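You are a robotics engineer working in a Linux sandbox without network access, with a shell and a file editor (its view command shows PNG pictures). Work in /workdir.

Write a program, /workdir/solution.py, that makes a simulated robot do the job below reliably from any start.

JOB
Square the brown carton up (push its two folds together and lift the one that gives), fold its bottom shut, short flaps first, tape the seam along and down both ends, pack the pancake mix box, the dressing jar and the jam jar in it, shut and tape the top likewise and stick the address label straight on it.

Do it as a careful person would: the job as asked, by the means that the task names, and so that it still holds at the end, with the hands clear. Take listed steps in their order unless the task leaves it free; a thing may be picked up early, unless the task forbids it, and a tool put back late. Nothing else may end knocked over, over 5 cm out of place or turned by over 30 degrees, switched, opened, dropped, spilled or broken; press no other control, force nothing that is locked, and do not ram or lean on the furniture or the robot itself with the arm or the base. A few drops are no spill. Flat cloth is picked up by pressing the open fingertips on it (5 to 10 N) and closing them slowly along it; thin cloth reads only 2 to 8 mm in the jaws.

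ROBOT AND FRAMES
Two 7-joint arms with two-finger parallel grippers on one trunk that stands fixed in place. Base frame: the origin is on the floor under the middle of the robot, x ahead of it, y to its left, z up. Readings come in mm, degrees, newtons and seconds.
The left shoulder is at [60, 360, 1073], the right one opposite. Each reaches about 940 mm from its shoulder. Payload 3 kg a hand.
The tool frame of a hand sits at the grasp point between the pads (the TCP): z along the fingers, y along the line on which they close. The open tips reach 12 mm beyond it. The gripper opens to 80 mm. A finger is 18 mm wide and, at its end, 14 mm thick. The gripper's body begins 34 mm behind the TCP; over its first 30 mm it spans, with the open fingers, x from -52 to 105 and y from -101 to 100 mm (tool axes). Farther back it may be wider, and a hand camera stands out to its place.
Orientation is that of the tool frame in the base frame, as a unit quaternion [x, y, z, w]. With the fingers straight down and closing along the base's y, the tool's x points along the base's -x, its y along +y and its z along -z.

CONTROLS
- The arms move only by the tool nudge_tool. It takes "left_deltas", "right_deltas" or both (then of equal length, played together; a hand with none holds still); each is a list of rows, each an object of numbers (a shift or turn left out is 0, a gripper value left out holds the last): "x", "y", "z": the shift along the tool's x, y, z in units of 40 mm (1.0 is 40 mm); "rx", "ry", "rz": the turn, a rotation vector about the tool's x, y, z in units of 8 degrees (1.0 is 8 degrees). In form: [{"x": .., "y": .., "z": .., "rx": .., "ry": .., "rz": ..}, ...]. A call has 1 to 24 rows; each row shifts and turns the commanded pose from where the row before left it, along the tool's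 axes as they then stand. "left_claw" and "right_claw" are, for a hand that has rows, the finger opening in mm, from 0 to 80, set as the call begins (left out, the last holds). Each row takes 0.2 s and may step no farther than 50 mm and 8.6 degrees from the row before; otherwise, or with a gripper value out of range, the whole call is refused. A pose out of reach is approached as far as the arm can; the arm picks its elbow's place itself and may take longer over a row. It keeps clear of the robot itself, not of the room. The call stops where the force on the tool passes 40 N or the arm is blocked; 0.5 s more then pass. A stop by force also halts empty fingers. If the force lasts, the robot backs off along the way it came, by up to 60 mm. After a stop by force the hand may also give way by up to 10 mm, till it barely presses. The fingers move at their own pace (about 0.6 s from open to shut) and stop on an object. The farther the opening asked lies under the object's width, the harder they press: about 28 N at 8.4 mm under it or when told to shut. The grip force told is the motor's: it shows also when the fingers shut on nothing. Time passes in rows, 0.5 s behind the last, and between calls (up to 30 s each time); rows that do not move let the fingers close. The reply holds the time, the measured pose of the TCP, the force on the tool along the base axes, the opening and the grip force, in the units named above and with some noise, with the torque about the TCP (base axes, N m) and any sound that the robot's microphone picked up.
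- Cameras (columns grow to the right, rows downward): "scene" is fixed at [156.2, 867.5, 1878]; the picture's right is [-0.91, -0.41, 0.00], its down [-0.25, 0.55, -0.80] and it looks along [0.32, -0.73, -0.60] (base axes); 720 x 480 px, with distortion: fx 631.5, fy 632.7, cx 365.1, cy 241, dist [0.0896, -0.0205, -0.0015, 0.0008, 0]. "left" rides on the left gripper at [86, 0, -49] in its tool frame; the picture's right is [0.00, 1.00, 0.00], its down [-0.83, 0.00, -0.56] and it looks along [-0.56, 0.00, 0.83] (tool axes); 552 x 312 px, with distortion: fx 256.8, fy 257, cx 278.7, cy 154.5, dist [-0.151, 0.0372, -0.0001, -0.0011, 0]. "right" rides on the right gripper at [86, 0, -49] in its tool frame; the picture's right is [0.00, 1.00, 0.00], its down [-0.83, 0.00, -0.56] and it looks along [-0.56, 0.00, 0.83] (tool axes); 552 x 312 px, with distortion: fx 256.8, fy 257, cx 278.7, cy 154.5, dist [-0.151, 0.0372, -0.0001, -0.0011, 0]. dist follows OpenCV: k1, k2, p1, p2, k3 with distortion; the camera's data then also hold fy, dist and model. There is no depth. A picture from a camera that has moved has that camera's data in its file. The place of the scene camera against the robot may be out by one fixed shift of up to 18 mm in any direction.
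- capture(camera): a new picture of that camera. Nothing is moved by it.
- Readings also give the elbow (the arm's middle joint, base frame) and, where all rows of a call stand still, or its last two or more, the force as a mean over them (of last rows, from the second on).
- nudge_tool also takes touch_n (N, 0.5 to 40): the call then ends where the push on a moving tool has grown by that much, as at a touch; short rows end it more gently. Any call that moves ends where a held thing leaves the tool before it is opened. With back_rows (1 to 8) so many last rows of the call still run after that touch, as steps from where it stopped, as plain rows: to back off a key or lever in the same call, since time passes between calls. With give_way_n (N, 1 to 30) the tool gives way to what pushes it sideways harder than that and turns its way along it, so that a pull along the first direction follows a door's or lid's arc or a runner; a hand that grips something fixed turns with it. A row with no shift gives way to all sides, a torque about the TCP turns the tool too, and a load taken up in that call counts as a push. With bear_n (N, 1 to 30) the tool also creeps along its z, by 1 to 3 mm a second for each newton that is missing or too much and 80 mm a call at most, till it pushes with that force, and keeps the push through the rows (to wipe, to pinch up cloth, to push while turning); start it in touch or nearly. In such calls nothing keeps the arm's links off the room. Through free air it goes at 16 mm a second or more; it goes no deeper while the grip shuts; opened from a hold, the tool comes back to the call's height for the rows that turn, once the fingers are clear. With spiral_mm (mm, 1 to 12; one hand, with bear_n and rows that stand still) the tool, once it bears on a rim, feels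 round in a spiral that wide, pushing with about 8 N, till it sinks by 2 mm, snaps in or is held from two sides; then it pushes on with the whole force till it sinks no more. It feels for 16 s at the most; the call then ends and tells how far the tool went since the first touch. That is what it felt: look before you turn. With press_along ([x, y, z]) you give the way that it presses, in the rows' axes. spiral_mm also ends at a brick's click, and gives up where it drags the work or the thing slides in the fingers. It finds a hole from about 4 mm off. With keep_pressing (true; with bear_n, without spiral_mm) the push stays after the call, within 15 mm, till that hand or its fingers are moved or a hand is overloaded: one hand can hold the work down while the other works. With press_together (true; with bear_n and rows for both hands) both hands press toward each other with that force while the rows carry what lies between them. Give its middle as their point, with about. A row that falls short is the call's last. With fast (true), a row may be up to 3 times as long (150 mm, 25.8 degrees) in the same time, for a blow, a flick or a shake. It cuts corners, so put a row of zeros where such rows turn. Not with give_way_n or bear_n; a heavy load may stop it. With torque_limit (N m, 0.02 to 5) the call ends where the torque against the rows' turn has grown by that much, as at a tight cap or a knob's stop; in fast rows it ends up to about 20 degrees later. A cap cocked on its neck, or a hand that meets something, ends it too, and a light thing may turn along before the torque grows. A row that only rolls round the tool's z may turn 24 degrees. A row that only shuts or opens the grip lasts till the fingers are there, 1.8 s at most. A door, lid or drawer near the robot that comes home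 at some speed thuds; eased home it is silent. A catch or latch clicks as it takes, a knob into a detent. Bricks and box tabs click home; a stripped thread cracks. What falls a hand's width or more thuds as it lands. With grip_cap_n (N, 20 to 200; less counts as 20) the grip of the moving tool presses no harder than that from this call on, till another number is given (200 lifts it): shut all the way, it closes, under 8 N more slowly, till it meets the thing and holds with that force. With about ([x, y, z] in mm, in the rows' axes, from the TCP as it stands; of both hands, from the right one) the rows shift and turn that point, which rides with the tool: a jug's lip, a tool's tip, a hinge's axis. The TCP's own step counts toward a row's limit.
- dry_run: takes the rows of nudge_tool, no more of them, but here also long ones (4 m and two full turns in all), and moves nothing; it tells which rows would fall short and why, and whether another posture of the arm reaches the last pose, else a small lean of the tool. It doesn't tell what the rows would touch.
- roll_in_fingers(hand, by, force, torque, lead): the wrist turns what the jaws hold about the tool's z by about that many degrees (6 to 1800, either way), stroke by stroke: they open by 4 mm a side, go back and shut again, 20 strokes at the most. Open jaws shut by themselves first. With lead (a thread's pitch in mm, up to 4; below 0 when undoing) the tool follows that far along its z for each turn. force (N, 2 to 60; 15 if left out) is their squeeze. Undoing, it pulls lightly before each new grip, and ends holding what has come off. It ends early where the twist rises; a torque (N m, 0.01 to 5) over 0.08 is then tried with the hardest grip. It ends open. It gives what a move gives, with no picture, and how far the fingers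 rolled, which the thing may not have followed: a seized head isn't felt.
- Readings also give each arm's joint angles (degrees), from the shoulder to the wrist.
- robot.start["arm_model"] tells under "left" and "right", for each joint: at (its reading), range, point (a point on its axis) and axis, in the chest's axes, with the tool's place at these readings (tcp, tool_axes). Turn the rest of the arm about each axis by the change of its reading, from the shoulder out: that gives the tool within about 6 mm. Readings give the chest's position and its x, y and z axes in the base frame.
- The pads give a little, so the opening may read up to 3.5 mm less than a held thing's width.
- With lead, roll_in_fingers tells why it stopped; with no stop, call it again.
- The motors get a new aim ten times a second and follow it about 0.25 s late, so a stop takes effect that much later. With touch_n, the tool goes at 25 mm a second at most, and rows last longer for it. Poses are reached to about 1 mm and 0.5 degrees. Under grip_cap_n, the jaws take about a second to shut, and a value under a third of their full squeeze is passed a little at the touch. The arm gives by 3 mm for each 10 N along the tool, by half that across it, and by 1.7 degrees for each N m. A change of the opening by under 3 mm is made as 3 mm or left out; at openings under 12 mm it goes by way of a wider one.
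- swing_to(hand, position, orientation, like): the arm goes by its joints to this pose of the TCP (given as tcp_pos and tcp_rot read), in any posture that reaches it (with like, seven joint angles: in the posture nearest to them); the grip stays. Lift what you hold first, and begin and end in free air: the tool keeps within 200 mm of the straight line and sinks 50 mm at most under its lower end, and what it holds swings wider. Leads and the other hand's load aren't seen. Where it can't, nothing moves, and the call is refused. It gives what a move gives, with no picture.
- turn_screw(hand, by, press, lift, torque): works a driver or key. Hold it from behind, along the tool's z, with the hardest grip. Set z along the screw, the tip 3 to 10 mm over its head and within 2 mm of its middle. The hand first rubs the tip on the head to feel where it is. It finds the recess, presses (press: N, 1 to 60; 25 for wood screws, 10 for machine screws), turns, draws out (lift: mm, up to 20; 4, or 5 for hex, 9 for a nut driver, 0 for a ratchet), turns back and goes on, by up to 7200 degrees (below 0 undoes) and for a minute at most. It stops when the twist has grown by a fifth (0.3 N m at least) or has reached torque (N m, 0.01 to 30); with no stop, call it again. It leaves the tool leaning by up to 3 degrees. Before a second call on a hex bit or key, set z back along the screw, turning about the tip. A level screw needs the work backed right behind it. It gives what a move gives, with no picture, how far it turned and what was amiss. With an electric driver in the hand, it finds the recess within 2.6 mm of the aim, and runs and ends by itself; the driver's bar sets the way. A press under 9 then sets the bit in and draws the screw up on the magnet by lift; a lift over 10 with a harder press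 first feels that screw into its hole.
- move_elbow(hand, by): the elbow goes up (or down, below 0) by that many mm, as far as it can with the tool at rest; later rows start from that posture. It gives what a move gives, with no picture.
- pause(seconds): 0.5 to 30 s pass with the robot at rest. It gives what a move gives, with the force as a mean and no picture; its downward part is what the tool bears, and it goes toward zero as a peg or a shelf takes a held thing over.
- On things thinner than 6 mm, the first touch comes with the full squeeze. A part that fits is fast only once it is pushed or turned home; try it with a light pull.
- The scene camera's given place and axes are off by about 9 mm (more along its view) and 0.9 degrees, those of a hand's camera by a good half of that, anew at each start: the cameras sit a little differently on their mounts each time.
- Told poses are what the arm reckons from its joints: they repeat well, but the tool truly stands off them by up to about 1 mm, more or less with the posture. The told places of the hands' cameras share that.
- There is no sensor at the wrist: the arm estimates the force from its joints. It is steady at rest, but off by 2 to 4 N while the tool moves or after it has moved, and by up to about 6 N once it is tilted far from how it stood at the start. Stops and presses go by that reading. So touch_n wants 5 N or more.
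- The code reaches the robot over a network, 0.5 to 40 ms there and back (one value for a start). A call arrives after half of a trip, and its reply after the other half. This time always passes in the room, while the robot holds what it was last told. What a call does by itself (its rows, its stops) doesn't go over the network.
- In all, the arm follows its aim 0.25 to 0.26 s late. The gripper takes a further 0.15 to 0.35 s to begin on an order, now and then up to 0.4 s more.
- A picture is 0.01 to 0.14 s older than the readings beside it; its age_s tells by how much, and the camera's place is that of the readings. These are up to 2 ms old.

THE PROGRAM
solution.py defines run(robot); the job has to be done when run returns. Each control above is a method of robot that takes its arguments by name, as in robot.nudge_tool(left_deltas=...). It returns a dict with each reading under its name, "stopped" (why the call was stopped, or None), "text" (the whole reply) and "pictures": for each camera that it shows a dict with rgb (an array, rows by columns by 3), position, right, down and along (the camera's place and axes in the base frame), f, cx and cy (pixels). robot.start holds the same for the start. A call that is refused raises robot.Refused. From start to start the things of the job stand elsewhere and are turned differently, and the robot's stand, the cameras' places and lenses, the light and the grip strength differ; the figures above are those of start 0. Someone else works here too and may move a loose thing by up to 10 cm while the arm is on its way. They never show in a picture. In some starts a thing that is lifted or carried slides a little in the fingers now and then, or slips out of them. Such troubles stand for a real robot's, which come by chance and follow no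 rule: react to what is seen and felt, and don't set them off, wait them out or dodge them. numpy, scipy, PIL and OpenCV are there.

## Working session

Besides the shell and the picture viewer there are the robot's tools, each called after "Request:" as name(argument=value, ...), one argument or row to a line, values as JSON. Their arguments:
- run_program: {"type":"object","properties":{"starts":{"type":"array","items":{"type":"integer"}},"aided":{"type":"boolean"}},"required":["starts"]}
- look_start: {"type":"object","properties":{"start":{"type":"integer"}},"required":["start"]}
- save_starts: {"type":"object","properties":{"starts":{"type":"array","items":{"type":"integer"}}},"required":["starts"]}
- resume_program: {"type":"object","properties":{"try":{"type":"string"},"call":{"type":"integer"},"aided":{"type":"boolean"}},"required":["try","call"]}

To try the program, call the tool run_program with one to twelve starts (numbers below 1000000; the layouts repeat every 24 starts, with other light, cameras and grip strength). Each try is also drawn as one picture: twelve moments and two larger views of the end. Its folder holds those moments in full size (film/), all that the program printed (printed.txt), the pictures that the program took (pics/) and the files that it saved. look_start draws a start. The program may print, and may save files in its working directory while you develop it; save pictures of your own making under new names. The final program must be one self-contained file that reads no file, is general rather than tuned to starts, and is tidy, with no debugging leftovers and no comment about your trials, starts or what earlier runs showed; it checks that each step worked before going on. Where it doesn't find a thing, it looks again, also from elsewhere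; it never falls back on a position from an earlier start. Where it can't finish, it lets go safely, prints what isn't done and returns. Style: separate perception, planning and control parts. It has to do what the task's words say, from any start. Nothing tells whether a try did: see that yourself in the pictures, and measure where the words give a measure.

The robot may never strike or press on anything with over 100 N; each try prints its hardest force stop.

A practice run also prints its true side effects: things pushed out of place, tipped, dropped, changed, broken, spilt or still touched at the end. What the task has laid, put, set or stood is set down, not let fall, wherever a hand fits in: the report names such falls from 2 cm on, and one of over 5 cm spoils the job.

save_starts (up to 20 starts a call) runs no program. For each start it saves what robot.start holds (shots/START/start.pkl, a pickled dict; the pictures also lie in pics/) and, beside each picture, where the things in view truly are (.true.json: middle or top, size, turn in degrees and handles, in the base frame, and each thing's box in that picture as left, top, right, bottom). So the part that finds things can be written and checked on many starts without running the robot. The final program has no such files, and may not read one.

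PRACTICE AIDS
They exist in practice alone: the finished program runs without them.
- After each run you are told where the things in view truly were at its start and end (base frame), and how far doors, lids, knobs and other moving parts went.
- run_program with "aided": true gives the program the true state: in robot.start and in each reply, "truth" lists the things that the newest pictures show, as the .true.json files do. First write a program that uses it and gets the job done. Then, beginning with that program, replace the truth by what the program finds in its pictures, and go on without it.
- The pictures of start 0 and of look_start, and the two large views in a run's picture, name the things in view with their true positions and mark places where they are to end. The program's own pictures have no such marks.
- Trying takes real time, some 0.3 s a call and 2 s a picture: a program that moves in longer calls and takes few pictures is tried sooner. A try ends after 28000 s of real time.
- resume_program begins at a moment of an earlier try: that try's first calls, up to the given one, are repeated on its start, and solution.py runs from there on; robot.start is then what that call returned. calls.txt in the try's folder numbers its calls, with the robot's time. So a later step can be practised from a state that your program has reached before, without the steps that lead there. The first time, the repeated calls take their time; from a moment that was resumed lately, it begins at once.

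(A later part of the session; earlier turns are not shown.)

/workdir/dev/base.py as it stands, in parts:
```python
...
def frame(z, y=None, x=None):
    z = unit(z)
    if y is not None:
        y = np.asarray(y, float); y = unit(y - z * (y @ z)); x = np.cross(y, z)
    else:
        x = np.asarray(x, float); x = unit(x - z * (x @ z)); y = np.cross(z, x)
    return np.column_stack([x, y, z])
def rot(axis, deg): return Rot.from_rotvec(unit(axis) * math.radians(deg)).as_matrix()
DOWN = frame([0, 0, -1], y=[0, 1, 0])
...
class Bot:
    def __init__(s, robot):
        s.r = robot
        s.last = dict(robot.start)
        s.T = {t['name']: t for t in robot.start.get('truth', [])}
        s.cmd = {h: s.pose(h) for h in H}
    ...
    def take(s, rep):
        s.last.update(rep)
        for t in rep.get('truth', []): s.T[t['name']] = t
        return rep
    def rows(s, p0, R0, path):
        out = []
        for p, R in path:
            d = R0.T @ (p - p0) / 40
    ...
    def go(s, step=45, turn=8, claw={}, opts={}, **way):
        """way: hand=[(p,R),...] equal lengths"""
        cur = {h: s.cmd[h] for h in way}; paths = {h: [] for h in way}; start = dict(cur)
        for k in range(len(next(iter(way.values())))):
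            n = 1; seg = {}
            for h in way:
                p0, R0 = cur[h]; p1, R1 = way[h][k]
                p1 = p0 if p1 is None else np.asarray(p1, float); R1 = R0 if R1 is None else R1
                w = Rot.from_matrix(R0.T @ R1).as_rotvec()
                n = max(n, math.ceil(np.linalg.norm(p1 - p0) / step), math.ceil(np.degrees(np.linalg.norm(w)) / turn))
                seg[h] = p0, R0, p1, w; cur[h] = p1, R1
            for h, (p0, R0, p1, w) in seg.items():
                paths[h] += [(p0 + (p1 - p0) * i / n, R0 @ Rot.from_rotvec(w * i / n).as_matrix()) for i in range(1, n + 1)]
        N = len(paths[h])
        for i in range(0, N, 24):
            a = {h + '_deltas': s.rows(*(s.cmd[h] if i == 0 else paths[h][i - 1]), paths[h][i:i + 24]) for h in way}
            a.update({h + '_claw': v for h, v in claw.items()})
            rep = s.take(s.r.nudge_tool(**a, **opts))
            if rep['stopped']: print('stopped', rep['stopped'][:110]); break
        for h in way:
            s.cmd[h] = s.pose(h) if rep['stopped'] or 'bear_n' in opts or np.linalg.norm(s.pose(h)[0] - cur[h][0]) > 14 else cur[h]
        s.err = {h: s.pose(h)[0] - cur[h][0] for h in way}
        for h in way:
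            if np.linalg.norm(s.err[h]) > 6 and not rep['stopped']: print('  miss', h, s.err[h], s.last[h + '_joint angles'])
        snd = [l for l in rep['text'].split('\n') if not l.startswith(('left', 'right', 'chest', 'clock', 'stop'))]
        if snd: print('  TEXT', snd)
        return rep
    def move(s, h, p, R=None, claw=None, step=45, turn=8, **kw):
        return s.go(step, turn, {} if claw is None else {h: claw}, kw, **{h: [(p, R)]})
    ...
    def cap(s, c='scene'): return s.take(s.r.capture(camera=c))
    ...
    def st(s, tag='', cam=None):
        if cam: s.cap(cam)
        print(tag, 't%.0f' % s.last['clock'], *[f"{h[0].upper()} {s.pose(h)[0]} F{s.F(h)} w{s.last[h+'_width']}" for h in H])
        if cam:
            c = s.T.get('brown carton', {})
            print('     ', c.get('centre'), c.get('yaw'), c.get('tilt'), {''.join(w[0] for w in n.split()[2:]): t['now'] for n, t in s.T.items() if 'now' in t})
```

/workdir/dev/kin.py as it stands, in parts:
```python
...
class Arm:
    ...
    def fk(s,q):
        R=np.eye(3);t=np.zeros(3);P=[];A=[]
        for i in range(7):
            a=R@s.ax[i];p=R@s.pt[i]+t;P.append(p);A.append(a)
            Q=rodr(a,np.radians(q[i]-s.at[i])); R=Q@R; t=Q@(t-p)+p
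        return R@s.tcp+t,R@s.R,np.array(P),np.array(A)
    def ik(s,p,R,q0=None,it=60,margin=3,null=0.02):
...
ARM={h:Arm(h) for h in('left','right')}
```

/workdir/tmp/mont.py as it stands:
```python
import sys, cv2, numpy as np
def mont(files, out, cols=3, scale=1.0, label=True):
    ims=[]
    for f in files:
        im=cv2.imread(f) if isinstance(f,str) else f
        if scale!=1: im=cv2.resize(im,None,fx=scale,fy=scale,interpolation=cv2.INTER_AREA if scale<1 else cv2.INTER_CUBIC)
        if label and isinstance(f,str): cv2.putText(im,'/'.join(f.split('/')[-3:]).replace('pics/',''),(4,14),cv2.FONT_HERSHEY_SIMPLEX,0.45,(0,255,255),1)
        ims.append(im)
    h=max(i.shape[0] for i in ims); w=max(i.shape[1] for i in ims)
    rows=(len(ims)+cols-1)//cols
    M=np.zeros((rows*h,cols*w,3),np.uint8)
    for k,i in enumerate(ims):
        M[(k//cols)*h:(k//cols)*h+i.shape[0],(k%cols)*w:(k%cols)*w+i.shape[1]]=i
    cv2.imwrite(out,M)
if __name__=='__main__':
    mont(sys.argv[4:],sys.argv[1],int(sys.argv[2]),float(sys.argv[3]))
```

View /workdir/tmp/m1.png

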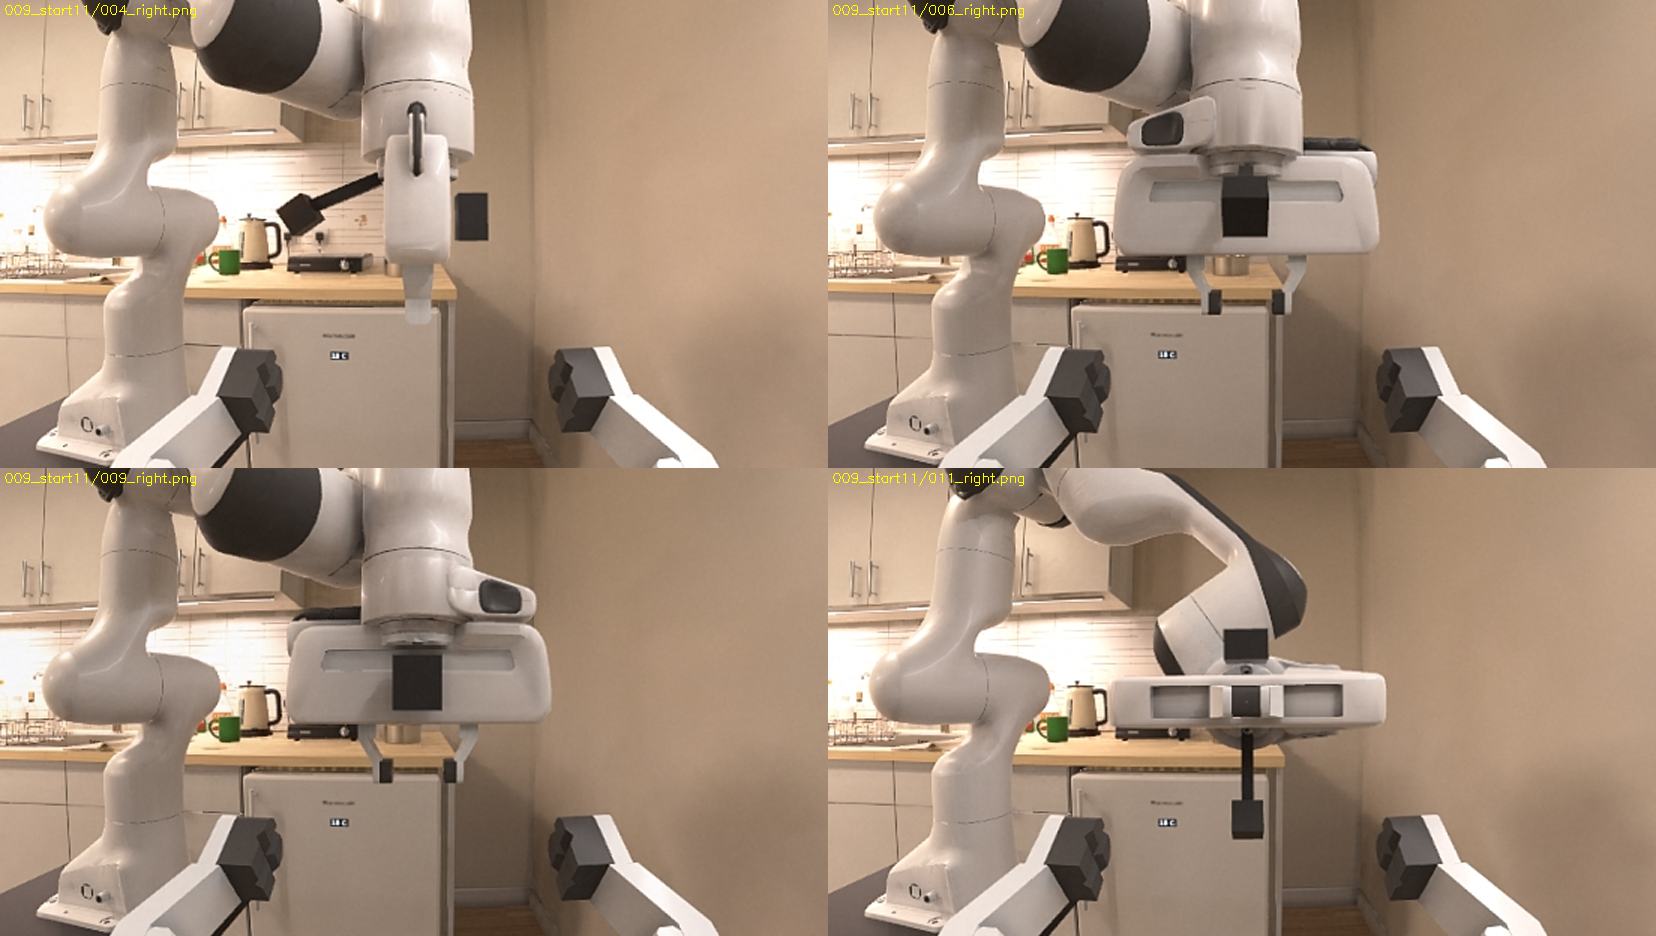

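```bash
cd /workdir
python3 - <<'E'
s=open('/workdir/dev/base.py').read()
s=s.replace("{''.join(w[0] for w in n.split()[2:]): t['now'] for n, t in s.T.items() if 'now' in t})","' '.join(''.join(w[0] for w in n.split()[2:]) + '%.1f' % t['now'] for n, t in sorted(s.T.items()) if 'now' in t and (abs(t['now']) > 1 and 'back wall' not in n and 'left wall' not in n)))")
open('/workdir/dev/base.py','w').write(s)
E
cat dev/base.py > solution.py; cat >> solution.py <<'E'

def run(robot):
    b = Bot(robot)
    b.go(claw=dict(left=0, right=30), left=[([600, 0, 1000], frame([0, 0, -1], x=[0, -1, 0]))], right=[([707, -330, 900], DOWN)])
    b.move('right', [707, -330, 790])
    b.move('right', [707, -330, 761], step=5)
    b.move('right', [650, -285, 761], step=3)
    b.move('right', [650, -285, 850], claw=0); b.st('up', 'right')
    RR = rot([1, 0, 0], 10) @ frame([0, 0, -1], x=[0, 1, 0]); RL = rot([1, 0, 0], -10) @ frame([0, 0, -1], x=[0, -1, 0])
    first = True
    for el, er in [(743.5, 748.7), (743.0, 747), (743.0, 750), (743, 745)]:
        c = np.array(b.T['brown carton']['centre'])
        yl = c[1] + 105 + 11; yr = c[1] - 255 - 11; x = c[0]
        zl, zr = el + 10.25, er + 10.25
        if first: b.go(left=[([x, yl + 5, 850], RL)], right=[([x, yr - 5, 850], RR)]); first = False
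        b.go(step=10, left=[([x, yl + 5, zl], RL)], right=[([x, yr - 5, zr], RR)]); b.st('down %s %s' % (el, er))
        for push, up in [(4, 0), (4, 8), (8, 8), (12, 8), (15, 8)]:
            b.go(step=2, left=[([x, yl - push, zl], RL)], right=[([x, yr + push, zr + up], RR)]); b.st('in %d %d' % (push, up), 'scene')
            if b.T['brown carton right wall']['now'] > 4: break
        else:
            b.go(step=4, left=[([x, yl + 5, zl], RL)], right=[([x, yr - 5, zr], RR)]); b.cap()
            continue
        break
    else: return
    for a in [20, 30, 40]:
        y = c[1] - 105 - 150 * math.cos(math.radians(a)) - 11 + 4; z = zr + 150 * math.sin(math.radians(a - 2))
        b.move('right', [x, y, z], step=3); b.st('arc %d' % a, 'scene')
    b.move('right', b.cmd['right'][0] + [0, -40, 0], step=3); b.st('back', 'scene')
    b.take(robot.pause(seconds=10)); b.st('later', 'scene')
E
```

```text
(no output)
```

Request:
run_program(
  starts=[11],
  aided=true,
)

```text
start 11: the program ran to its end; ended at 52 s after 60 calls; force stops 3, the hardest at 44 N; side effects: none; picture: runs/010_start11/film.png
truly, at the start (base frame, mm): brown carton middle [707.0, -255.0, 742.0], turned -90.0 degrees; pancake mix box middle [578.0, 11.0, 761.0], turned 94.0 degrees; brown carton inside top [662.0, -255.0, 818.0], turned -90.0 degrees; dressing jar middle [779.0, -50.0, 772.0], turned 37.0 degrees; jam jar middle [723.0, 80.0, 772.0], turned -146.0 degrees; address label middle [687.0, -615.0, 815.0], turned -90.0 degrees; brown carton back bottom flap middle [618.0, -405.0, 751.0], turned to 0.0 degrees (shut 90.0, open 0.0); brown carton right bottom flap middle [622.0, -435.0, 744.0], turned to -0.0 degrees (shut 90.0, open 0.0); brown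 carton front bottom flap middle [618.0, -255.0, 742.0], turned to 0.0 degrees (shut 90.0, open 0.0); brown carton left bottom flap middle [622.0, -225.0, 748.0], turned to 0.0 degrees (shut 90.0, open 0.0); brown carton back wall middle [707.0, -405.0, 751.0], turned to 178.0 degrees (shut 90.0, open 0.0); brown carton right wall middle [707.0, -435.0, 744.0], turned to 2.0 degrees (shut 90.0, open 0.0); brown carton left wall middle [707.0, -225.0, 748.0], turned to 2.0 degrees (shut 90.0, open 0.0)
truly, at the end (base frame, mm): brown carton middle [658.0, -197.0, 742.0], turned -91.0 degrees; pancake mix box middle [578.0, 11.0, 761.0], turned 94.0 degrees; brown carton inside top [614.0, -197.0, 818.0], turned -91.0 degrees; dressing jar middle [783.0, -49.0, 772.0], turned 38.0 degrees; jam jar middle [723.0, 80.0, 772.0], turned -146.0 degrees; address label middle [687.0, -615.0, 815.0], turned -90.0 degrees; brown carton left wall middle [659.0, -167.0, 748.0], turned to 2.0 degrees (shut 90.0, open 0.0); brown carton left bottom flap middle [574.0, -166.0, 748.0], turned to 0.0 degrees (shut 90.0, open 0.0); brown carton left top flap middle [744.0, -168.0, 748.0], turned to 0.0 degrees (shut 90.0, open 0.0); brown carton back wall middle [657.0, -347.0, 751.0], turned to 178.0 degrees (shut 90.0, open 0.0); brown carton right bottom flap middle [571.0, -376.0, 744.0], turned to 0.1 degrees (shut 90.0, open 0.0); brown carton front bottom flap middle [570.0, -196.0, 742.0], turned to 0.1 degrees (shut 90.0, open 0.0); brown carton front top flap middle [747.0, -198.0, 742.0], turned to 0.1 degrees (shut 90.0, open 0.0); brown carton back top flap middle [746.0, -348.0, 751.0], turned to 0.0 degrees (shut 90.0, open 0.0); brown carton back bottom flap middle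 [568.0, -346.0, 751.0], turned to 0.1 degrees (shut 90.0, open 0.0); label feeder middle [713.0, -615.0, 777.0], turned -90.0 degrees
truly, parts that move: brown carton back bottom flap turns from 90 (shut) to 0 (open) degrees: 0 at the start, 0 to 0.1 on the way, 0.1 at the end; brown carton right bottom flap turns from 90 (shut) to 0 (open) degrees: -0 at the start, -0.1 to 0.1 on the way, 0.1 at the end; brown carton front bottom flap turns from 90 (shut) to 0 (open) degrees: 0 at the start, 0 to 0.1 on the way, 0.1 at the end; brown carton left bottom flap turns from 90 (shut) to 0 (open) degrees: 0 at the start, 0 to 0 on the way, 0 at the end; brown carton back wall turns from 90 (shut) to 0 (open) degrees: 178 at the start, 174 to 178 on the way, 178 at the end; brown carton right wall turns from 90 (shut) to 0 (open) degrees: 2 at the start, 2 to 2 on the way, 2 at the end; brown carton left wall turns from 90 (shut) to 0 (open) degrees: 2 at the start, 2 to 6 on the way, 2 at the end; brown carton back top flap turns from 90 (shut) to 0 (open) degrees: 0 at the start, 0 to 0 on the way, 0 at the end
w0.0
      [657.0, -209.0, 742.0] -90.0 0 rw2.0
in 4 8 t40 L [657.9 -93.8 754.2] F[0.2 7.3 2.6] w0.0 R [ 656.9 -474.8  768.1] F[ 0.  -4.1  1.2] w0.0
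      [657.0, -209.0, 744.0] -90.0 1 rw2.0
  miss left [1.5 6.6 0.9] [42.0, 59.8, -7.9, 75.0, 22.3, 41.5, 112.5]
  miss right [ 0.  -7.8  0.8] [-2.7, 39.5, -9.5, 109.6, 26.9, 36.1, 57.8]
in 8 8 t41 L [658.5 -94.4 754.1] F[-3.6 15.2  5.5] w0.0 R [ 657.  -474.8  769. ] F[ -0.1 -10.9   1.6] w0.0
      [658.0, -209.0, 742.0] -90.0 0 rw2.0
  miss left [ 3.2 10.   0.6] [42.0, 60.2, -8.0, 74.3, 22.1, 42.0, 112.7]
  miss right [  0.  -12.1   1.5] [-2.5, 39.4, -9.7, 109.8, 26.8, 35.8, 58.1]
in 12 8 t42 L [660.2 -95.  753.9] F[-4.2 22.1  5.5] w0.0 R [ 657.  -475.1  769.8] F[  0.2 -18.8   2.9] w0.0
      [659.0, -210.0, 742.0] -91.0 0 rw2.0
  miss left [ 3.7 12.6  0.6] [42.1, 60.4, -8.1, 73.9, 22.0, 42.3, 112.9]
  miss right [  0.1 -15.1   3.4] [-2.2, 39.2, -9.9, 110.0, 26.7, 35.7, 58.5]
in 15 8 t43 L [660.7 -95.4 753.9] F[-5.1 28.2  7.6] w0.0 R [ 657.1 -475.1  771.6] F[ -0.1 -25.    3.6] w0.0
      [659.0, -210.0, 742.0] -91.0 0 rw2.0
  miss right [ 0.6 11.6 -1.8] [-3.4, 40.8, -8.2, 109.0, 28.0, 35.7, 56.2]
  miss right [ 0.6 11.8 -1.1] [-3.0, 41.2, -7.9, 109.2, 28.2, 35.1, 56.5]
down 743 745 t45 L [657.2 -80.3 754. ] F[ 0.   0.2 -0.4] w0.0 R [ 657.6 -461.2  754.1] F[ 1.6 -4.4  3. ] w0.0
  miss left [1.8 9.4 0.6] [41.4, 58.3, -7.9, 77.8, 22.6, 40.4, 111.1]
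in 4 0 t47 L [658.8 -80.6 753.9] F[-4.1 19.2  4.9] w0.0 R [ 656.9 -460.2  754.5] F[ -0.3 -17.8   3. ] w0.0
      [657.0, -195.0, 745.0] -90.0 2 rw2.0
  miss left [1.9 9.4 0.6] [41.4, 58.3, -7.9, 77.7, 22.5, 40.5, 111.2]
in 4 8 t48 L [658.9 -80.6 753.9] F[-4.3 19.   4.9] w0.0 R [ 657.1 -460.2  761.5] F[ -0.2 -18.2   1.2] w0.0
      [657.0, -195.0, 745.0] -90.0 2 rw2.0
  miss left [ 2.7 13.   0.9] [41.5, 58.6, -8.2, 77.1, 22.3, 40.9, 111.7]
in 8 8 t49 L [659.7 -81.  754.1] F[-7.2 28.4  8.4] w0.0 R [ 657.  -460.6  762.7] F[ -0.3 -26.7   1.4] w0.0
      [658.0, -195.0, 745.0] -90.0 2 rw2.0
  miss left [ 4.  16.7  0.8] [41.6, 58.9, -8.3, 76.6, 22.0, 41.3, 112.1]
in 12 8 t50 L [661.  -81.3 754. ] F[-9.1 36.   9.9] w0.0 R [ 656.2 -460.3  763.2] F[ -0.4 -34.7   2. ] w0.0
      [659.0, -195.0, 745.0] -91.0 2 rw2.0
stopped stopped in row 2 (left hand): the force on the tool passed its limit at 43 N (the readings are from after the 
in 15 8 t51 L [660.8 -81.6 754. ] F[ 0.2  1.8 -0.5] w0.0 R [ 656.1 -460.1  762.7] F[-0.4  0.3  0.3] w0.0
      [658.0, -197.0, 743.0] -91.0 1 rw2.0
```

```bash
cd /workdir; grep -v miss runs/010_start11/printed.txt | head -32 | cut -c1-130; python3 tmp/mont.py tmp/m1.png 2 1 $(ls runs/010_start11/pics/*_scene.png | sed -n '4p;5p')
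```

```text
up t15 L [599.6  -0.3 999.9] F[-0.2  0.6 -1.5] w0.0 R [ 649.7 -285.4  850.1] F[ 2.3  1.4 -0.7] w0.0
      [656.0, -220.0, 742.0] -90.0 0 rw2.0
stopped stopped in row 10 (left hand): the force on the tool passed its limit at 40 N (the readings are from after the
down 743.5 748.7 t21 L [656.3 -98.6 754. ] F[-0.5  0.4 -0.5] w0.0 R [ 655.8 -491.5  760.9] F[ 0.7 -0.2  0.4] w0.0
in 4 0 t22 L [ 656.6 -104.5  753.9] F[-1.   9.   0.7] w0.0 R [ 655.6 -485.6  759.1] F[ 0.3 -7.9  0.5] w0.0
      [656.0, -220.0, 742.0] -90.0 0 rw2.0
in 4 8 t24 L [ 656.6 -104.7  753.9] F[-1.2  8.8  0.8] w0.0 R [ 655.6 -485.7  766.6] F[ 1.2 -7.1  0.3] w0.0
      [656.0, -220.0, 744.0] -90.0 1 rw2.0
in 8 8 t25 L [ 657.3 -105.3  754. ] F[-2.6 16.2  2.9] w0.2 R [ 655.7 -485.4  767.6] F[  1.  -13.5   0.5] w0.0
      [657.0, -220.0, 742.0] -90.0 0 rw2.0
in 12 8 t26 L [ 658.4 -105.8  753.9] F[-2.7 22.9  4. ] w0.2 R [ 655.  -486.   768.5] F[  0.1 -22.3   1.4] w0.0
      [657.0, -221.0, 742.0] -91.0 0 rw2.0
in 15 8 t27 L [ 658.8 -105.9  754.1] F[-2.7 28.5  5.3] w0.2 R [ 654.8 -485.7  769.6] F[ -0.1 -26.5   1.9] w0.0
      [658.0, -221.0, 742.0] -91.0 0 rw2.0
down 743.0 747 t29 L [655.8 -91.7 754. ] F[-0.3  2.8  1. ] w0.0 R [ 656.3 -473.5  755.2] F[-0.7 -8.   1.9] w0.0
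in 4 0 t30 L [657.1 -91.7 753.8] F[-5.5 21.3  6.4] w0.0 R [ 655.4 -472.4  755.6] F[ -0.4 -23.4   1.1] w0.0
      [656.0, -207.0, 743.0] -90.0 1 rw2.0
in 4 8 t32 L [657.2 -91.7 753.8] F[-5.  21.   6.2] w0.0 R [ 655.8 -472.2  764.5] F[ -0.8 -21.6   2.3] w0.0
      [657.0, -206.0, 746.0] -90.0 1 rw2.0
in 8 8 t33 L [657.8 -92.  753.8] F[-6.2 27.8  6.2] w0.0 R [ 656.3 -472.1  765. ] F[ -1.  -28.    2.7] w0.0
      [657.0, -207.0, 746.0] -90.0 1 rw2.0
in 12 8 t34 L [658.7 -92.3 753.9] F[-7.9 37.1  7.2] w0.0 R [ 656.2 -472.1  765.8] F[ -1.4 -34.7   3.3] w0.0
      [658.0, -207.0, 746.0] -91.0 1 rw2.0
stopped stopped in row 2 (left hand): the force on the tool passed its limit at 44 N (the readings are from after the 
in 15 8 t35 L [658.9 -93.  754.2] F[-0.4  0.5 -0.6] w0.0 R [ 656.2 -471.4  765.8] F[-0.6  0.3  2.2] w0.0
      [657.0, -209.0, 742.0] -90.0 0 rw2.0
down 743.0 750 t37 L [657.  -87.7 754.1] F[-1.1 -4.   1.3] w0.0 R [ 657.1 -480.8  759.9] F[1.3 0.4 1.2] w0.0
in 4 0 t38 L [657.8 -93.3 754.2] F[-1.2  8.8  3.4] w0.0 R [ 657.1 -474.5  760.6] F[ 0.1 -5.3  0.7] w0.0
      [657.0, -209.0, 742.0] -90.0 0 rw2.0
in 4 8 t40 L [657.9 -93.8 754.2] F[0.2 7.3 2.6] w0.0 R [ 656.9 -474.8  768.1] F[ 0.  -4.1  1.2] w0.0
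      [657.0, -209.0, 744.0] -90.0 1 rw2.0
in 8 8 t41 L [658.5 -94.4 754.1] F[-3.6 15.2  5.5] w0.0 R [ 657.  -474.8  769. ] F[ -0.1 -10.9   1.6] w0.0
```

View /workdir/tmp/m1.png

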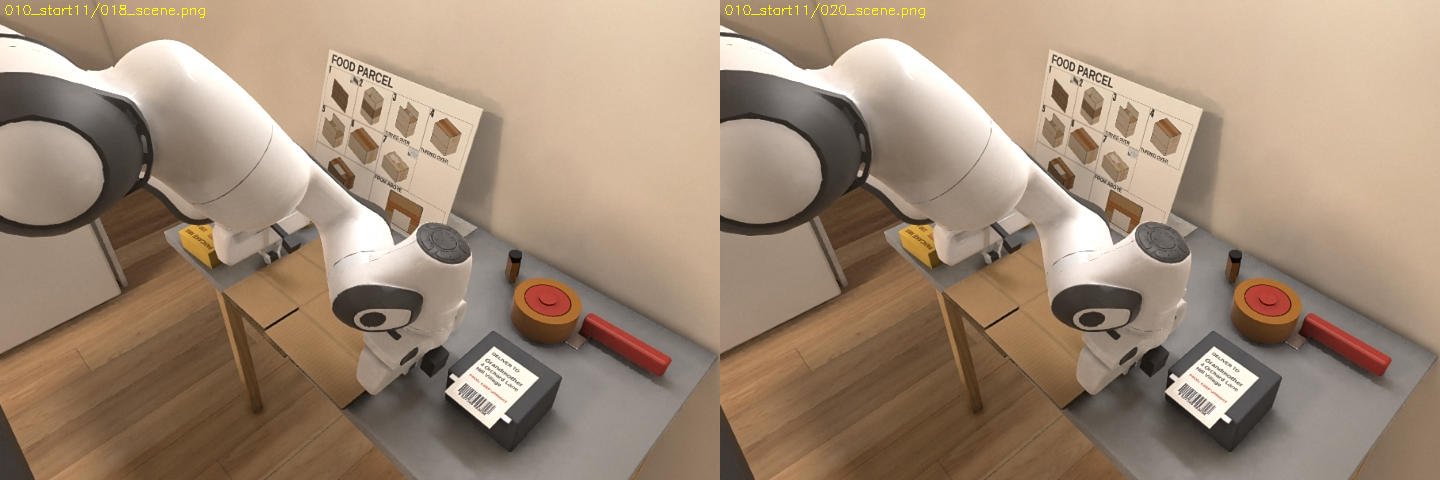

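```bash
cd /workdir; python3 - <<'E'
s=open('/workdir/dev/base.py').read()
s=s.replace("        for t in rep.get('truth', []): s.T[t['name']] = t\n","""        for t in rep.get('truth', []):
            s.T[t['name']] = t
            if t['name'].endswith('wall'): s.ang = 180 - t['now'] if 'back' in t['name'] else t['now']
        if 'truth' in rep: s.seen = {t['name'] for t in rep['truth']}
""")
s=s.replace("c.get('tilt'), ' '.join(","c.get('tilt'), '' if 'brown carton' in s.seen else 'OLD', 'ang%.1f' % s.ang, ' '.join(")
s=s.replace("if 'now' in t and (abs(t['now']) > 1 and 'back wall' not in n and 'left wall' not in n)","if 'flap' in n and abs(t['now']) > 1 and n in s.seen")
s=s.replace("s.r = robot\n","s.r = robot; s.ang = -1\n")
s=s.replace("> 6 and not rep","> 14 and not rep")
open('/workdir/dev/base.py','w').write(s)
E
cat dev/base.py > solution.py; cat >> solution.py <<'E'

def run(robot):
    b = Bot(robot)
    b.go(claw=dict(left=0, right=30), left=[([600, 0, 1000], frame([0, 0, -1], x=[0, -1, 0]))], right=[([707, -330, 900], DOWN)])
    b.move('right', [707, -330, 790])
    b.move('right', [707, -330, 761], step=5)
    b.move('right', [630, -295, 761], step=3)
    b.move('right', [630, -295, 850], claw=0); b.st('up', 'right')
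    RR = rot([1, 0, 0], 10) @ frame([0, 0, -1], x=[0, 1, 0]); RL = rot([1, 0, 0], -10) @ frame([0, 0, -1], x=[0, -1, 0])
    c = np.array(b.T['brown carton']['centre'])
    yl = c[1] + 105 + 11; yr = c[1] - 255 - 11; x = c[0]
    zl, zr = 754.5, 759.5
    b.go(left=[([x, yl + 5, 850], RL)], right=[([x, yr - 5, 850], RR)])
    b.go(step=10, left=[([x, yl + 5, zl + 10], RL)], right=[([x, yr - 5, zr + 10], RR)])
    b.go(step=2, left=[([x, yl + 5, zl], RL)], right=[([x, yr - 5, zr], RR)]); b.st('down')
    for push, up in [(4, 0), (8, 0), (8, 8)]:
        b.go(step=2, left=[([x, yl - push, zl], RL)], right=[([x, yr + push, zr + up], RR)]); b.st('in %d %d' % (push, up), 'scene')
    for a, push in [(10, 8), (20, 6), (30, 5), (40, 4), (50, 4), (58, 4)]:
        y = c[1] - 105 - 150 * math.cos(math.radians(a)) - 11 + push; z = zr + 150 * math.sin(math.radians(a)) - 5
        b.go(step=3, left=[([x, yl - push, zl], RL)], right=[([x, y, z], RR)]); b.st('arc %d' % a, 'scene')
    for a in [50, 40, 30, 20]:
        y = c[1] - 105 - 150 * math.cos(math.radians(a)) - 11 ; z = zr + 150 * math.sin(math.radians(a)) - 5
        b.go(step=3, left=[([x, yl, zl], RL)], right=[([x, y, z], RR)]); b.st('arc %d' % a, 'scene')
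    b.move('right', b.cmd['right'][0] + [0, -20, 0], step=3); b.st('back', 'scene')
    b.take(robot.pause(seconds=10)); b.st('later', 'scene')
E
```

```text
(no output)
```

Request:
run_program(
  starts=[11],
  aided=true,
)

```text
start 11: the program ran to its end; ended at 60 s after 40 calls; force stops 0; side effects: food carton left is still touched; picture: runs/011_start11/film.png
truly, at the start (base frame, mm): brown carton middle [707.0, -255.0, 742.0], turned -90.0 degrees; pancake mix box middle [578.0, 11.0, 761.0], turned 94.0 degrees; brown carton inside top [662.0, -255.0, 818.0], turned -90.0 degrees; dressing jar middle [779.0, -50.0, 772.0], turned 37.0 degrees; jam jar middle [723.0, 80.0, 772.0], turned -146.0 degrees; address label middle [687.0, -615.0, 815.0], turned -90.0 degrees; brown carton back bottom flap middle [618.0, -405.0, 751.0], turned to 0.0 degrees (shut 90.0, open 0.0); brown carton right bottom flap middle [622.0, -435.0, 744.0], turned to -0.0 degrees (shut 90.0, open 0.0); brown carton front bottom flap middle [618.0, -255.0, 742.0], turned to 0.0 degrees (shut 90.0, open 0.0); brown carton left bottom flap middle [622.0, -225.0, 748.0], turned to 0.0 degrees (shut 90.0, open 0.0); brown carton back wall middle [707.0, -405.0, 751.0], turned to 178.0 degrees (shut 90.0, open 0.0); brown carton right wall middle [707.0, -435.0, 744.0], turned to 2.0 degrees (shut 90.0, open 0.0); brown carton left wall middle [707.0, -225.0, 748.0], turned to 2.0 degrees (shut 90.0, open 0.0)
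truly, at the end (base frame, mm): brown carton middle [642.0, -231.0, 742.0], turned -91.0 degrees; pancake mix box middle [578.0, 11.0, 761.0], turned 94.0 degrees; brown carton inside top [598.0, -230.0, 818.0], turned -91.0 degrees; dressing jar middle [779.0, -50.0, 772.0], turned 37.0 degrees; jam jar middle [723.0, 80.0, 772.0], turned -146.0 degrees; address label middle [687.0, -615.0, 815.0], turned -90.0 degrees; brown carton left wall middle [643.0, -197.0, 769.0], turned to 17.9 degrees (shut 90.0, open 0.0); brown carton left bottom flap middle [558.0, -195.0, 769.0], turned to 0.0 degrees (shut 90.0, open 0.0); brown carton back wall middle [640.0, -374.0, 792.0], turned to 162.1 degrees (shut 90.0, open 0.0); brown carton left top flap middle [728.0, -198.0, 769.0], turned to 0.0 degrees (shut 90.0, open 0.0); brown carton right bottom flap middle [554.0, -406.0, 765.0], turned to -0.0 degrees (shut 90.0, open 0.0); brown carton back top flap middle [729.0, -375.0, 792.0], turned to 0.0 degrees (shut 90.0, open 0.0); brown carton front bottom flap middle [554.0, -229.0, 742.0], turned to 0.1 degrees (shut 90.0, open 0.0); label feeder middle [713.0, -615.0, 777.0], turned -90.0 degrees; brown carton front top flap middle [731.0, -233.0, 742.0], turned to 0.1 degrees (shut 90.0, open 0.0); brown carton back bottom flap middle [551.0, -372.0, 792.0], turned to 0.0 degrees (shut 90.0, open 0.0)
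truly, parts that move: brown carton back bottom flap turns from 90 (shut) to 0 (open) degrees: 0 at the start, 0 to 0 on the way, 0 at the end; brown carton right bottom flap turns from 90 (shut) to 0 (open) degrees: -0 at the start, -0 to -0 on the way, -0 at the end; brown carton front bottom flap turns from 90 (shut) to 0 (open) degrees: 0 at the start, 0 to 0.1 on the way, 0.1 at the end; brown carton left bottom flap turns from 90 (shut) to 0 (open) degrees: 0 at the start, 0 to 0 on the way, 0 at the end; brown carton back wall turns from 90 (shut) to 0 (open) degrees: 178 at the start, 128.9 to 178 on the way, 162.1 at the end; brown carton right wall turns from 90 (shut) to 0 (open) degrees: 2 at the start, 2 to 51.1 on the way, 51.1 at the end; brown carton left wall turns from 90 (shut) to 0 (open) degrees: 2 at the start, 2 to 51.1 on the way, 17.9 at the end; brown carton back top flap turns from 90 (shut) to 0 (open) degrees: 0 at the start, 0 to 0 on the way, 0 at the end
59.8] F[0.5 0.8 3.1] w0.0
in 4 0 t23 L [ 643.  -115.2  753.9] F[-0.7  8.4  1. ] w0.0 R [ 640.9 -496.2  760.3] F[ 0.5 -8.1  0.4] w0.0
      [642.0, -231.0, 742.0] -91.0 0  ang2.0 
in 8 0 t24 L [ 644.2 -116.2  754.1] F[-1.  15.6  1.9] w0.0 R [ 641.3 -496.3  761.3] F[  0.1 -14.2   1.1] w0.0
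      [643.0, -231.0, 742.0] -91.0 0  ang2.6 
in 8 8 t25 L [ 644.3 -116.4  754.1] F[-0.5 15.1  1.4] w0.0 R [ 640.2 -496.   769.6] F[  1.2 -14.3   1. ] w0.0
      [643.0, -231.0, 742.0] -92.0 0  ang5.8 
arc 10 t27 L [ 644.3 -116.5  754.1] F[-0.3 14.4  1.4] w0.0 R [ 640.9 -494.2  783.2] F[  0.4 -12.8   1.1] w0.0
      [643.0, -231.0, 742.0] -91.0 0  ang11.0 
arc 20 t29 L [ 644.1 -116.5  754.1] F[ 0.2 12.1  0.5] w0.0 R [ 641.6 -487.1  808.5] F[  0.  -11.8   2.7] w0.0
      [643.0, -232.0, 742.0] -91.0 0  ang21.1 
arc 30 t32 L [ 644.  -116.5  754.1] F[1.3 9.6 2.2] w0.0 R [ 641.9 -475.7  833.2] F[-0.3 -7.1  5.2] w0.0
      [643.0, -232.0, 742.0] -91.0 0  ang31.7 
arc 40 t34 L [ 644.  -116.5  754.1] F[0.6 8.2 1.7] w0.0 R [ 641.3 -460.9  853.6] F[ 0.  -4.4  2.3] w0.0
      [643.0, -233.0, 742.0] -91.0 0  ang41.6 
arc 50 t36 L [ 645.3 -113.3  754.6] F[-3.3 15.7  1.4] w0.0 R [ 641.1 -448.2  872.5] F[  1.2 -17.9   0.9] w0.0
      [644.0, -231.0, 746.0] -92.0 2  ang45.1 
  miss right [ -0.8 -15.5   4.2] [3.2, 22.4, -12.8, 118.0, 20.4, 42.8, 66.8]
arc 58 t38 L [ 647.3 -108.9  756.7] F[-5.8 27.7  6.2] w0.0 R [ 641.2 -437.   885.9] F[  0.3 -28.8   1.9] w0.0
      [644.0, -230.0, 748.0] -92.0 4  ang48.8 
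arc 50 t40 L [ 646.8 -108.5  757.4] F[-0.5 18.1  5.9] w0.0 R [ 642.5 -439.6  870.9] F[  0.2 -23.3   6.4] w0.0
      [645.0, -230.0, 742.0] -92.0 0  ang51.1 
arc 40 t42 L [ 645.2 -109.8  754.7] F[ 1.4 13.   3.1] w0.0 R [ 643.  -453.3  854.4] F[  0.4 -15.1  12.7] w0.0
      [645.0, -226.0, 742.0] -91.0 0  ang42.1 
arc 30 t45 L [ 644.5 -110.   754.4] F[-0.1 13.4  2.7] w0.0 R [ 643.2 -470.1  831.2] F[  1.7 -16.4   9.3] w0.0
      [644.0, -226.0, 742.0] -91.0 0  ang31.0 
arc 20 t47 L [ 644.4 -109.6  754.2] F[-1.2 14.9  3.8] w0.0 R [ 643.2 -481.1  805.8] F[  1.6 -16.5   6.4] w0.0
      [644.0, -225.0, 742.0] -91.0 0  ang20.2 
  miss right [-0.2 16.3 -5. ] [-4.2, 34.5, -10.3, 112.5, 26.2, 39.7, 55.2]
back t49 L [ 642.2 -115.3  754.1] F[1.2 4.2 1.7] w0.0 R [ 641.8 -490.7  800.8] F[ 0.  -0.8  0.8] w0.0
      [642.0, -231.0, 742.0] -91.0 0  ang18.0 
later t60 L [ 642.2 -115.3  754.1] F[1.8 4.3 1.7] w0.0 R [ 641.9 -490.7  800.8] F[ 0.1 -0.8  0.7] w0.0
      [642.0, -231.0, 742.0] -91.0 0  ang17.9
```

```bash
cd /workdir
cat >> dev/kin.py <<'E'
def postures(h,p,R,n=40,seed=0):
    a=ARM[h]; rs=np.random.RandomState(seed); out=[]
    for k in range(n):
        q0=a.at if k==0 else rs.uniform(a.rng[:,0]*0.7,a.rng[:,1]*0.8)
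        q,e,er=a.ik(np.array(p,float),R,q0,it=80)
        if e<1.5 and er<1:
            m=np.min(np.minimum(q-a.rng[:,0],a.rng[:,1]-q))
            if all(np.abs(q-o[0]).max()>35 for o in out): out.append((q,m,a.fk(q)[2][3]))
    return sorted(out,key=lambda o:-o[1])
E
cat > tmp/t.py <<'E'
import sys; sys.path.insert(0,'dev')
from base import *; from kin import *
for h,p,y in[('left',[525,-200,742],1),('left',[525,-200,742],-1),('right',[525,-350,830],-1),('right',[525,-350,830],1)]:
    print(h,p,y)
    for q,m,el in postures(h,p,frame([1,0,0],y=[0,0,y]),25)[:4]: print('   ',q,round(m),el)
E
python3 tmp/t.py; cat runs/011_start11/calls.txt | tr '\n' ';'
cat > dev/cam.py <<'E'
import numpy as np, json, cv2
def load(f):
    c=json.load(open(f.replace('.png','.json'))); c['rgb']=cv2.imread(f)[:,:,::-1].copy()
    for k in('position','right','down','along','dist'): c[k]=np.array(c[k],float)
    return c
def K(c): return np.array([[c['f'],0,c['cx']],[0,c['fy'],c['cy']],[0,0,1]])
def project(c,P):
    P=np.asarray(P,float); d=(P-c['position'])@np.array([c['right'],c['down'],c['along']]).T
    z=np.maximum(d[...,2],1e-6); x=d[...,0]/z; y=d[...,1]/z; r=x*x+y*y; k1,k2,p1,p2,k3=c['dist']
    s=1+k1*r+k2*r*r+k3*r**3
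    return np.stack([c['f']*(x*s+2*p1*x*y+p2*(r+2*x*x))+c['cx'],c['fy']*(y*s+p1*(r+2*y*y)+2*p2*x*y)+c['cy']],-1)
def ray(c,uv):
    n=cv2.undistortPointsIter(np.asarray(uv,float).reshape(-1,1,2),K(c),c['dist'],None,None,(3,30,1e-6)).reshape(-1,2)
    return np.c_[n,np.ones(len(n))]@np.array([c['right'],c['down'],c['along']])
def onz(c,uv,z):
    r=ray(c,uv); return c['position']+r*((z-c['position'][2])/r[:,2])[:,None]
def ortho(c,o,u,v,w,h,s=1.0):
    i,j=np.meshgrid(np.arange(int(w*s))/s,np.arange(int(h*s))/s)
    uv=project(c,np.asarray(o,float)+i[...,None]*np.asarray(u,float)+j[...,None]*np.asarray(v,float)).astype(np.float32)
    return cv2.remap(c['rgb'],uv[...,0],uv[...,1],cv2.INTER_CUBIC)
E
python3 - <<'E'
import sys; sys.path.insert(0,'/workdir/dev')
from cam import *
np.set_printoptions(precision=1,suppress=True)
c=load('/workdir/runs/004_start8/pics/015_right.png')
print(onz(c,np.array([[460,43],[100,58]])/1.7,740))
c=load('/workdir/runs/004_start8/pics/019_right.png')
print(onz(c,np.array([[500,453],[137,30],[240,400],[765,440],[816,323]])/1.7,740))
E
```

```text
left [525, -200, 742] 1
    [  70.    68.1   -8.    83.1 -107.3   72.9   65.1] 31 [ 181.6   59.9 1115.2]
    [-140.4  -73.2 -150.4   85.9 -138.2   93.9   54.2] 14 [ 282.9  122.4 1095.7]
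    [103.6  88.7 -54.8  84.  -60.8  40.3  62. ] 10 [  51.3   36.1 1032.4]
    [-72.1 -95.3 118.4  85.2 -48.6  34.7  57.3] 4 [  33.4   41.8 1004.6]
left [525, -200, 742] -1
    [  66.6   67.7   -3.7   83.3 -110.6   75.5 -115.6] 31 [ 193.6   65.2 1116.6]
    [-139.2  -72.7 -151.8   85.7 -136.9   93.2 -125.1] 12 [ 279.2  119.2 1097.8]
    [ -72.8  -94.1  119.5   84.9  -50.9   35.6 -121.7] 5 [  36.3   40.5 1009.7]
right [525, -350, 830] -1
    [  94.6  -69.1 -129.2  153.8  140.7   73.7   37.3] 20 [ 149.1 -667.6 1137.1]
    [-78.6  61.3  49.1 154.8 144.6  79.4  43.7] 19 [ 181.4 -644.7 1177.5]
    [ 106.5   92.6  -52.3  149.9 -132.1   51.  -200.1] 6 [  33.3  -41.  1008.1]
    [  53.3   39.2  -35.6  157.  -157.5   91.1  113.9] 5 [ 248.9 -186.7 1275.4]
right [525, -350, 830] 1
    [  97.7  -65.5 -129.9  154.3  142.4   76.4 -139.8] 20 [ 164.3 -658.1 1156.1]
    [  76.1   54.9  -47.3  155.  -145.6   80.7  -50. ] 18 [ 188.6  -92.3 1209. ]
    [ -74.5   57.1   47.8  155.3  147.    82.3 -132.7] 17 [ 198.  -628.4 1197.9]
1 3.2 s nudge_tool;2 4.4 s nudge_tool;3 6.1 s nudge_tool;4 11.4 s nudge_tool;5 13.0 s nudge_tool;6 14.4 s nudge_tool;7 14.4 s capture;8 17.4 s nudge_tool;9 19.7 s nudge_tool;10 21.3 s nudge_tool;11 22.8 s nudge_tool;12 22.8 s capture;13 23.8 s nudge_tool;14 23.8 s capture;15 25.2 s nudge_tool;16 25.2 s capture;17 26.7 s nudge_tool;18 26.8 s capture;19 29.1 s nudge_tool;20 29.1 s capture;21 31.5 s nudge_tool;22 31.5 s capture;23 33.9 s nudge_tool;24 33.9 s capture;25 36.2 s nudge_tool;26 36.3 s capture;27 38.2 s nudge_tool;28 38.2 s capture;29 40.0 s nudge_tool;30 40.0 s capture;31 42.4 s nudge_tool;32 42.4 s capture;33 44.8 s nudge_tool;34 44.8 s capture;35 47.1 s nudge_tool;36 47.2 s capture;37 49.1 s nudge_tool;38 49.1 s capture;39 59.7 s pause;40 59.7 s capture;[[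 546.7 -341.6  740. ]
 [ 543.3 -606.2  740. ]]
[[1039.2 -580.4  740. ]
 [ 701.  -795.   740. ]
 [ 979.7 -799.7  740. ]
 [1040.  -328.1  740. ]
 [ 905.8 -331.3  740. ]]
```

```bash
cd /workdir
python3 - <<'E'
import sys; sys.path.insert(0,'/workdir/dev')
from cam import *
a=np.radians(65); u=np.array([np.cos(a),np.sin(a),0]); v=np.array([-np.sin(a),np.cos(a),0])
rows=[]
for f,z in [('010',793),('006',793),('010',741)]:
    c=load(f'runs/006_start1/pics/{f}_right.png')
    im=ortho(c,np.array([894,-526,z])-170*u+80*v,u,-v,340,160,3.0)[:,:,::-1].copy()
    for k in range(-160,170,20): cv2.line(im,((k+170)*3,0),((k+170)*3,480),(255,255,255) if k else (0,255,255),1); cv2.putText(im,str(k),((k+170)*3+2,12),0,0.4,(0,0,0))
    for k in range(-60,80,20): cv2.line(im,(0,(80-k)*3),(1020,(80-k)*3),(255,255,255) if k else (0,255,255),1); cv2.putText(im,str(k),(2,(80-k)*3-2),0,0.4,(0,0,0))
    rows.append(im)
cv2.imwrite('tmp/m1.png',np.vstack(rows))
E
```

```text
(no output)
```

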